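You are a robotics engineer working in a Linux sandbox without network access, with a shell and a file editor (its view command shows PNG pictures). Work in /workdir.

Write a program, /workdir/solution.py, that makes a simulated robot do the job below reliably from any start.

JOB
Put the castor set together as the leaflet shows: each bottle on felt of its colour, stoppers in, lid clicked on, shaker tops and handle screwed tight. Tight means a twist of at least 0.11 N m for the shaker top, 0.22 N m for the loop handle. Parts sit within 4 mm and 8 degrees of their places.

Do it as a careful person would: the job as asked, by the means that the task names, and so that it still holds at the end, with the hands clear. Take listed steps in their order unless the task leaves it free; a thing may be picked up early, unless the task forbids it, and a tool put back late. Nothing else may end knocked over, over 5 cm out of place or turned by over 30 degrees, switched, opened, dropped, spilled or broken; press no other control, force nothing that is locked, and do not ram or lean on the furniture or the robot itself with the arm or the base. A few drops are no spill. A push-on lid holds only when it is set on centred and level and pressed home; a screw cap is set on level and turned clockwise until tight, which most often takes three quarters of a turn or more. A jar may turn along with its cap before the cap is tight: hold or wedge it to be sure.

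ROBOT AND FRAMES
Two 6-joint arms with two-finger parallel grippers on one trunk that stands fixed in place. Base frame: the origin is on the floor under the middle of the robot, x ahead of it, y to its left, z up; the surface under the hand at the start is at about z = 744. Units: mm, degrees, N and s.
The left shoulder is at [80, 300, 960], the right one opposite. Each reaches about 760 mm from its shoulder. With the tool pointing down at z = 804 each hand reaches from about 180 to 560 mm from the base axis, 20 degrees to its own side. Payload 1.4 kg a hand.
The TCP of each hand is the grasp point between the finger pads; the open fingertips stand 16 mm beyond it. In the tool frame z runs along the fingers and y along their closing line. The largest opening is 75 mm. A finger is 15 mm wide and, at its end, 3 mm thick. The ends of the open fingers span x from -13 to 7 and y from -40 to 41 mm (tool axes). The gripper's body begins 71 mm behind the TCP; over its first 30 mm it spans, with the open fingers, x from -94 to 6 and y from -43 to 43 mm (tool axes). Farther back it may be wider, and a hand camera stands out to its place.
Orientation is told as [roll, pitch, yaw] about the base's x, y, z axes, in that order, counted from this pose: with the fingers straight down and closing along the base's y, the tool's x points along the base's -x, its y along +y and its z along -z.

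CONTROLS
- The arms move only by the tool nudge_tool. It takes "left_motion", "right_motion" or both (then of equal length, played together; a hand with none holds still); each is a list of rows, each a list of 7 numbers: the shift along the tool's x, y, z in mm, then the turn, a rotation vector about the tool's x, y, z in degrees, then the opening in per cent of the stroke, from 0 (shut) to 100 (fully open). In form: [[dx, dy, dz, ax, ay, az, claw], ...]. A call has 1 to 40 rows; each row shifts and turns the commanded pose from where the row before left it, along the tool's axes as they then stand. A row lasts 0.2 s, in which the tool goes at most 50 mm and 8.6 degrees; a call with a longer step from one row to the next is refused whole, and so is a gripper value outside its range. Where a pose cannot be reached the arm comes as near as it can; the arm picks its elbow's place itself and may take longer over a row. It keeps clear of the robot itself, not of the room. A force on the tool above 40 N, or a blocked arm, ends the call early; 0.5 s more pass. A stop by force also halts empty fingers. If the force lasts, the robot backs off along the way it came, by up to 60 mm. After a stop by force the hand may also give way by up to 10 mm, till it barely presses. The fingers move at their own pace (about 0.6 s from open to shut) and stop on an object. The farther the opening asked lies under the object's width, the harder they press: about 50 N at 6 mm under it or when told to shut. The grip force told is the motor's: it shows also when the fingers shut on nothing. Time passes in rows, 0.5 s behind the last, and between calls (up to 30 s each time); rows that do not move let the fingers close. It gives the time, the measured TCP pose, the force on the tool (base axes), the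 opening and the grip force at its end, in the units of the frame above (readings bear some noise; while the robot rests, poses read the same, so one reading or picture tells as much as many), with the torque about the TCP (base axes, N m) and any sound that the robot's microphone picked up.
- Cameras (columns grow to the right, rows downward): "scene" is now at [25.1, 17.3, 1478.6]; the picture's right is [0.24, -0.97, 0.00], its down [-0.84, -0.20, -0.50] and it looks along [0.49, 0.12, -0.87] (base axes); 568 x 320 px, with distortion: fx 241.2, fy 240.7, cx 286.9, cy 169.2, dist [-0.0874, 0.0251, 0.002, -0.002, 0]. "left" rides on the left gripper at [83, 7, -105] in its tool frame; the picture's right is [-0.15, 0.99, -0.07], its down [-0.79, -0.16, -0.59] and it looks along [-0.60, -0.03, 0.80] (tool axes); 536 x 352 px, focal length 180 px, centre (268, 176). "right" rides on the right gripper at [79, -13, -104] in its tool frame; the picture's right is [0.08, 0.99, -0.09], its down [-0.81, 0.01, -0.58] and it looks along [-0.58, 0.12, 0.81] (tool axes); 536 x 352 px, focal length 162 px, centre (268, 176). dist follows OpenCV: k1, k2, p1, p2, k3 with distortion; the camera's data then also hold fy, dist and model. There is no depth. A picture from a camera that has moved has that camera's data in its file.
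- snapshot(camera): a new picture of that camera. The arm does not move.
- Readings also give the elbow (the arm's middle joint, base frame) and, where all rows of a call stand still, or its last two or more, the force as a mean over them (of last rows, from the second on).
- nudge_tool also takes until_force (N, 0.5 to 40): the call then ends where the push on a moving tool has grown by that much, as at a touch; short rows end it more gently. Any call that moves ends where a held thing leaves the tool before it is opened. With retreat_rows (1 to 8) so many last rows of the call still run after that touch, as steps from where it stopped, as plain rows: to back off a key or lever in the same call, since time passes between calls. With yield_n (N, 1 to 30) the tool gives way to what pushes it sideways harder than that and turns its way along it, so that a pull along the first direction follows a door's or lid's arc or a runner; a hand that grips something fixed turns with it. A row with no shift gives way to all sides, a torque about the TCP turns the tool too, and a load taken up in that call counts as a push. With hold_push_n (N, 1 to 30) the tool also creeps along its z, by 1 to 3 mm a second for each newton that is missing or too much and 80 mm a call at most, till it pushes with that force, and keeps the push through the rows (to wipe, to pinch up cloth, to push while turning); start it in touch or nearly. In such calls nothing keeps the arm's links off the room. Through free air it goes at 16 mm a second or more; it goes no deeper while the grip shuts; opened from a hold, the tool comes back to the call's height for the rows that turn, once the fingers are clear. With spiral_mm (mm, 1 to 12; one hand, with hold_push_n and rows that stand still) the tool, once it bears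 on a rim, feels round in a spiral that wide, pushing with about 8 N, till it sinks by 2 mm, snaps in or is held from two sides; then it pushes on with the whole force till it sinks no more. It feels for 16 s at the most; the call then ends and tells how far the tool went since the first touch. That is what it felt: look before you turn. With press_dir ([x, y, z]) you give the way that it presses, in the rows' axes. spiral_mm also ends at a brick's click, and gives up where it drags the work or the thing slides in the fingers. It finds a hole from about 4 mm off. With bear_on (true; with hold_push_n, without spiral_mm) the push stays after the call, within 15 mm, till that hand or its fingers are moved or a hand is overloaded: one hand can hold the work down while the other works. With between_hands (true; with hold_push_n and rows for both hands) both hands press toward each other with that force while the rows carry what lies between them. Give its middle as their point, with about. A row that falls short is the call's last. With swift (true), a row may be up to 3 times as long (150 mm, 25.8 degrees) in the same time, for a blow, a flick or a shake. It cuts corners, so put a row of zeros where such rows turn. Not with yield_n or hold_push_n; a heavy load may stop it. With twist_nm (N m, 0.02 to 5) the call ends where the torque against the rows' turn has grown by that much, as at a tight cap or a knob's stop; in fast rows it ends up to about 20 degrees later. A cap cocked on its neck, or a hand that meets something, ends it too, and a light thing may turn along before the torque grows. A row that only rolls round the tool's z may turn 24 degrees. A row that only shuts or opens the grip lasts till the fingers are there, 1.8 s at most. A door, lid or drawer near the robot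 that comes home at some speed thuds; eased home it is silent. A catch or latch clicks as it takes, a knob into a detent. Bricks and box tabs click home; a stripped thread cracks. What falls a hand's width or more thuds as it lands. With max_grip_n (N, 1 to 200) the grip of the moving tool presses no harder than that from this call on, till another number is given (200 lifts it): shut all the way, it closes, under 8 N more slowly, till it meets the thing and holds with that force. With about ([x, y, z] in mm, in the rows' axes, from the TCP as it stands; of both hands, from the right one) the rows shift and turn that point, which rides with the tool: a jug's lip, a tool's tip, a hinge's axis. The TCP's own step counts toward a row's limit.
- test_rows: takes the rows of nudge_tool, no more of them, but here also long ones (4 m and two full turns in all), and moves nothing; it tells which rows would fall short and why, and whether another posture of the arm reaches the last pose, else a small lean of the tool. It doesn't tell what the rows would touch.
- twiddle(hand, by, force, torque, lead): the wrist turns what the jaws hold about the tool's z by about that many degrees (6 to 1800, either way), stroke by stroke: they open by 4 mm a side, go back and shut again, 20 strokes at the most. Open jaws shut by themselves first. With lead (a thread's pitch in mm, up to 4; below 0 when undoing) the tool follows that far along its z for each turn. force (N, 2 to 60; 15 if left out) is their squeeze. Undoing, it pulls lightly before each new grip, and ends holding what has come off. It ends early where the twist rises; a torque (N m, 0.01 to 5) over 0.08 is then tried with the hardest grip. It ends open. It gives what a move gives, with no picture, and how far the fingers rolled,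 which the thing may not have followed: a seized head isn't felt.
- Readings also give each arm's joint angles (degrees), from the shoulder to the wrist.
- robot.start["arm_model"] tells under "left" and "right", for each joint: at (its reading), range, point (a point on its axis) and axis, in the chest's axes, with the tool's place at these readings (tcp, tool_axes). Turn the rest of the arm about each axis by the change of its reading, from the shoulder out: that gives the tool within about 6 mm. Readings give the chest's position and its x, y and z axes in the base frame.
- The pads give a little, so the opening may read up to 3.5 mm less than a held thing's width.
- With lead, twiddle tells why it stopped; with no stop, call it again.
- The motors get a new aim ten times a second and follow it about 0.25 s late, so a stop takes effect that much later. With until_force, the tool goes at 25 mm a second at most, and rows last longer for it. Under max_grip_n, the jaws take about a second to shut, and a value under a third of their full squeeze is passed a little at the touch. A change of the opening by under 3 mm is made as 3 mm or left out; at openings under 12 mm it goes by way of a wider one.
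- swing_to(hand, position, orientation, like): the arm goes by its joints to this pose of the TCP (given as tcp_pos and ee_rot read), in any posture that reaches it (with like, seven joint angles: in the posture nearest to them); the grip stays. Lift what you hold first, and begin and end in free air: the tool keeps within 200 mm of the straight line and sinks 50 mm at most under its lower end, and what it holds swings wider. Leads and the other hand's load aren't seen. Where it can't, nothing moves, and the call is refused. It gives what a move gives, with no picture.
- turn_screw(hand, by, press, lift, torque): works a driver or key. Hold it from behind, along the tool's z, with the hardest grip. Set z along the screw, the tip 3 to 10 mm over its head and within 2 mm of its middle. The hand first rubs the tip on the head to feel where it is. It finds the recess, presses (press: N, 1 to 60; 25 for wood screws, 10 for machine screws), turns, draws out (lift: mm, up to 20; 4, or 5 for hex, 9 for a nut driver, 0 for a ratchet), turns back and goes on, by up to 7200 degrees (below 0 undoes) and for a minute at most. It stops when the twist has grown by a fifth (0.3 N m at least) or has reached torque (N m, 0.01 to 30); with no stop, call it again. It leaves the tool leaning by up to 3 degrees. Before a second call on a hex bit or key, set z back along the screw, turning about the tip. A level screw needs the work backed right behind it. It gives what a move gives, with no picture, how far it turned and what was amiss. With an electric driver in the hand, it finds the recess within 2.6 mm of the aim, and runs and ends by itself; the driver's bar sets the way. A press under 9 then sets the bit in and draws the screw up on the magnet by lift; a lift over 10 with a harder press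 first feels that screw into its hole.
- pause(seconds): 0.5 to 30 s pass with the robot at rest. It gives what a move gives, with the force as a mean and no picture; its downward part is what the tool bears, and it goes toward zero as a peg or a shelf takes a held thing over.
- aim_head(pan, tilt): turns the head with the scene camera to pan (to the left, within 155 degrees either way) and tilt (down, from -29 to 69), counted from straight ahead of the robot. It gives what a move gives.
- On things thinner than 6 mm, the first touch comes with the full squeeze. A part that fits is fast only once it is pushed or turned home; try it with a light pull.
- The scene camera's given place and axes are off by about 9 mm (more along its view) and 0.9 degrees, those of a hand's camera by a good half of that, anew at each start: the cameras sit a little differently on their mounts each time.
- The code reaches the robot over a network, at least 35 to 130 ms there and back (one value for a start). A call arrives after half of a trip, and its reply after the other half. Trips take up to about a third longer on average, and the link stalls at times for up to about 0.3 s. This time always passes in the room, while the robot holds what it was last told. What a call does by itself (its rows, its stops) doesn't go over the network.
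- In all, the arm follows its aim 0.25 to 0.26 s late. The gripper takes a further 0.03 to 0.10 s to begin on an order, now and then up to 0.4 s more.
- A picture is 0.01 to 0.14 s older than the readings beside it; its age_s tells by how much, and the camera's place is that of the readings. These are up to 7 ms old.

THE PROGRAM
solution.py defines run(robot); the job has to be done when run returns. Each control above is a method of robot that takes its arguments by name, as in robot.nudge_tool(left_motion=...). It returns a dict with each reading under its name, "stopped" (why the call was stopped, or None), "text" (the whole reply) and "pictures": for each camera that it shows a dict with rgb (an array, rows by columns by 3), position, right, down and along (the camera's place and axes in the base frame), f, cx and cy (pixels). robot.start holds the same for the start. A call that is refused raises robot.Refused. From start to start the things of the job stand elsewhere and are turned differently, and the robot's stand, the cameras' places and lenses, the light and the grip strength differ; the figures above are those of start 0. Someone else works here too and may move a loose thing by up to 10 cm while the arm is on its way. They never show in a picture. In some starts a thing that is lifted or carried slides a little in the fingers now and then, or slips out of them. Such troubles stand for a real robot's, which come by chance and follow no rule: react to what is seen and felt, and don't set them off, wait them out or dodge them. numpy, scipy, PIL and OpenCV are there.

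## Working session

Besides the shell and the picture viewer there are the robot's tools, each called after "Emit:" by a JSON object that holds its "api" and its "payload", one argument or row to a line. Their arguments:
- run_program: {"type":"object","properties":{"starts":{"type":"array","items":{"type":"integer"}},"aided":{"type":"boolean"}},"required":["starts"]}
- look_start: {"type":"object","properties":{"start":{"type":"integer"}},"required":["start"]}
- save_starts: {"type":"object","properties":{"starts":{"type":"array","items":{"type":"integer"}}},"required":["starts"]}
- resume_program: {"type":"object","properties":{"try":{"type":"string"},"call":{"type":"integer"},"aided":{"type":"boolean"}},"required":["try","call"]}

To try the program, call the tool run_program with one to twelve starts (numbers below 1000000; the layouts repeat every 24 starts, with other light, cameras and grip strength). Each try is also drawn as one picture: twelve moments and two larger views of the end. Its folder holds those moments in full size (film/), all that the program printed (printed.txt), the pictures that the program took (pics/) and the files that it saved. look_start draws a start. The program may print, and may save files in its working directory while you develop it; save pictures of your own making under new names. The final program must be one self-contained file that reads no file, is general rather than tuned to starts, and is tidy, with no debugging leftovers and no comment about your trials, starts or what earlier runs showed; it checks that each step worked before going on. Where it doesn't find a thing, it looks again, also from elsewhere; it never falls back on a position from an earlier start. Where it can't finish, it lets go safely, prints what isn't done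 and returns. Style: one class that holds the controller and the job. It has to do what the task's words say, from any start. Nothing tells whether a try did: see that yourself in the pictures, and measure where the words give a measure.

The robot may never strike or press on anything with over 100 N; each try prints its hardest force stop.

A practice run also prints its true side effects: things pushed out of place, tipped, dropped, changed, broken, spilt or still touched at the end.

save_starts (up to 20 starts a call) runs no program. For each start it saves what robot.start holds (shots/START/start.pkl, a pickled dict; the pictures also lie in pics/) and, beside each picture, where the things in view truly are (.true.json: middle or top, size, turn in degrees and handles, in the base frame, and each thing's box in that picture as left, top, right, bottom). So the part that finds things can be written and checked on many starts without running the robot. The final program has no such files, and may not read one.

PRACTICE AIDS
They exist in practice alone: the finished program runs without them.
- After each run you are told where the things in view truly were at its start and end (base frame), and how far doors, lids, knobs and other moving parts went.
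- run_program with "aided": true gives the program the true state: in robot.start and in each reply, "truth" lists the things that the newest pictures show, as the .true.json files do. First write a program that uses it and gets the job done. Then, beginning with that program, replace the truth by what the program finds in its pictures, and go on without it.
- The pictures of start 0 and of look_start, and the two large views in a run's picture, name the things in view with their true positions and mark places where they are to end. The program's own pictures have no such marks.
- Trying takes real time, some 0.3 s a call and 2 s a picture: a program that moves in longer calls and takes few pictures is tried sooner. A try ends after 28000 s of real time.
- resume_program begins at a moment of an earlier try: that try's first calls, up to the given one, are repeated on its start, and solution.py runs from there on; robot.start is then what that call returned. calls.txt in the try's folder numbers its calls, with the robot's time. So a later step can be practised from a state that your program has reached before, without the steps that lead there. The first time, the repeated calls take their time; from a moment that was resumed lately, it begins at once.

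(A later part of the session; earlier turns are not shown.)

```bash
cd /workdir; cut -c1-220 $(ls -d runs/*_start223 | tail -1)/log.txt; cp dev/solution_056.py.bak solution.py; cmp solution.py runs/056_start287/solution.py && echo restored
```

```text
  fit 12 lid 5 [-2.5 -1.2  1. ] 39 e-t [1.7 2.7 2.2] t0 y-20
  fit 12 top 1 5 [-4.5  1.3 -0.2] 44 e-t [2.  3.1 0.4] t0 y-154
  fit 12 top 2 5 [0.5 1.  0.8] 37 e-t [1.6 1.5 1.4] t0 y169
  fit 12 stopper 2 5 [-4.8  4.8 -1.5] 24 e-t [1.2 2.7 0.3] t0 y141
LOST 12 handle 5 [ -2.2   0.5   0.8   0.    0.  -10. ] 18 e-t [2.1 0.7 0.4] t0 y-60
# STOPPER 1 c12 t 2966
FOUND handle e-t [1.8 0.6 0.1] t0 y-60 22
STRAIGHTEN stopper 1 12.2 e-t [2.  0.8 1.1] t12 y-37
  fit 34 stopper 1 2 [ 1.5 -0.3 -0.9] 27 e-t [1.7 1.1 2.7] t3 y-35
  => [0.1 3.2 1.9] e-t [1.7 1.1 2.7] t3 y-35
# HANDLE c34 t 3050
  => [-2.5  0.4 -5.5] e-t [1.8 0.6 0.1] t0 y-60
  fit 46 lid 5 [ 0.1 -0.7 -0.9] 46 e-t [1.8 2.  1.3] t0 y-20
  fit 46 top 1 5 [-0.3 -1.1  0.9] 46 e-t [1.7 2.1 1.3] t0 y-154
  fit 46 top 2 5 [ 0.1  0.2 -0.3] 42 e-t [1.8 1.7 1.1] t0 y169
  fit 46 stopper 1 5 [-0.1 -0.3 -2.1] 28 e-t [1.6 0.8 0.6] t3 y-35
  fit 46 stopper 2 5 [ 0.9 -0.6 -0.1] 27 e-t [2.1 2.1 0.2] t0 y141
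  fit 46 handle 5 [ 0.2  0.5 -0.   0.   0.  -3.4] 27 e-t [2.  1.1 0.1] t0 y-60
END 47 t 3117.4 MB 152 cpu 66.7
VERDICT y 1 1/1; r 1 0/0; w 1 0/0; g 1 0/0; b 1 0/-0 handle 0/-0 tilt 3
restored
```

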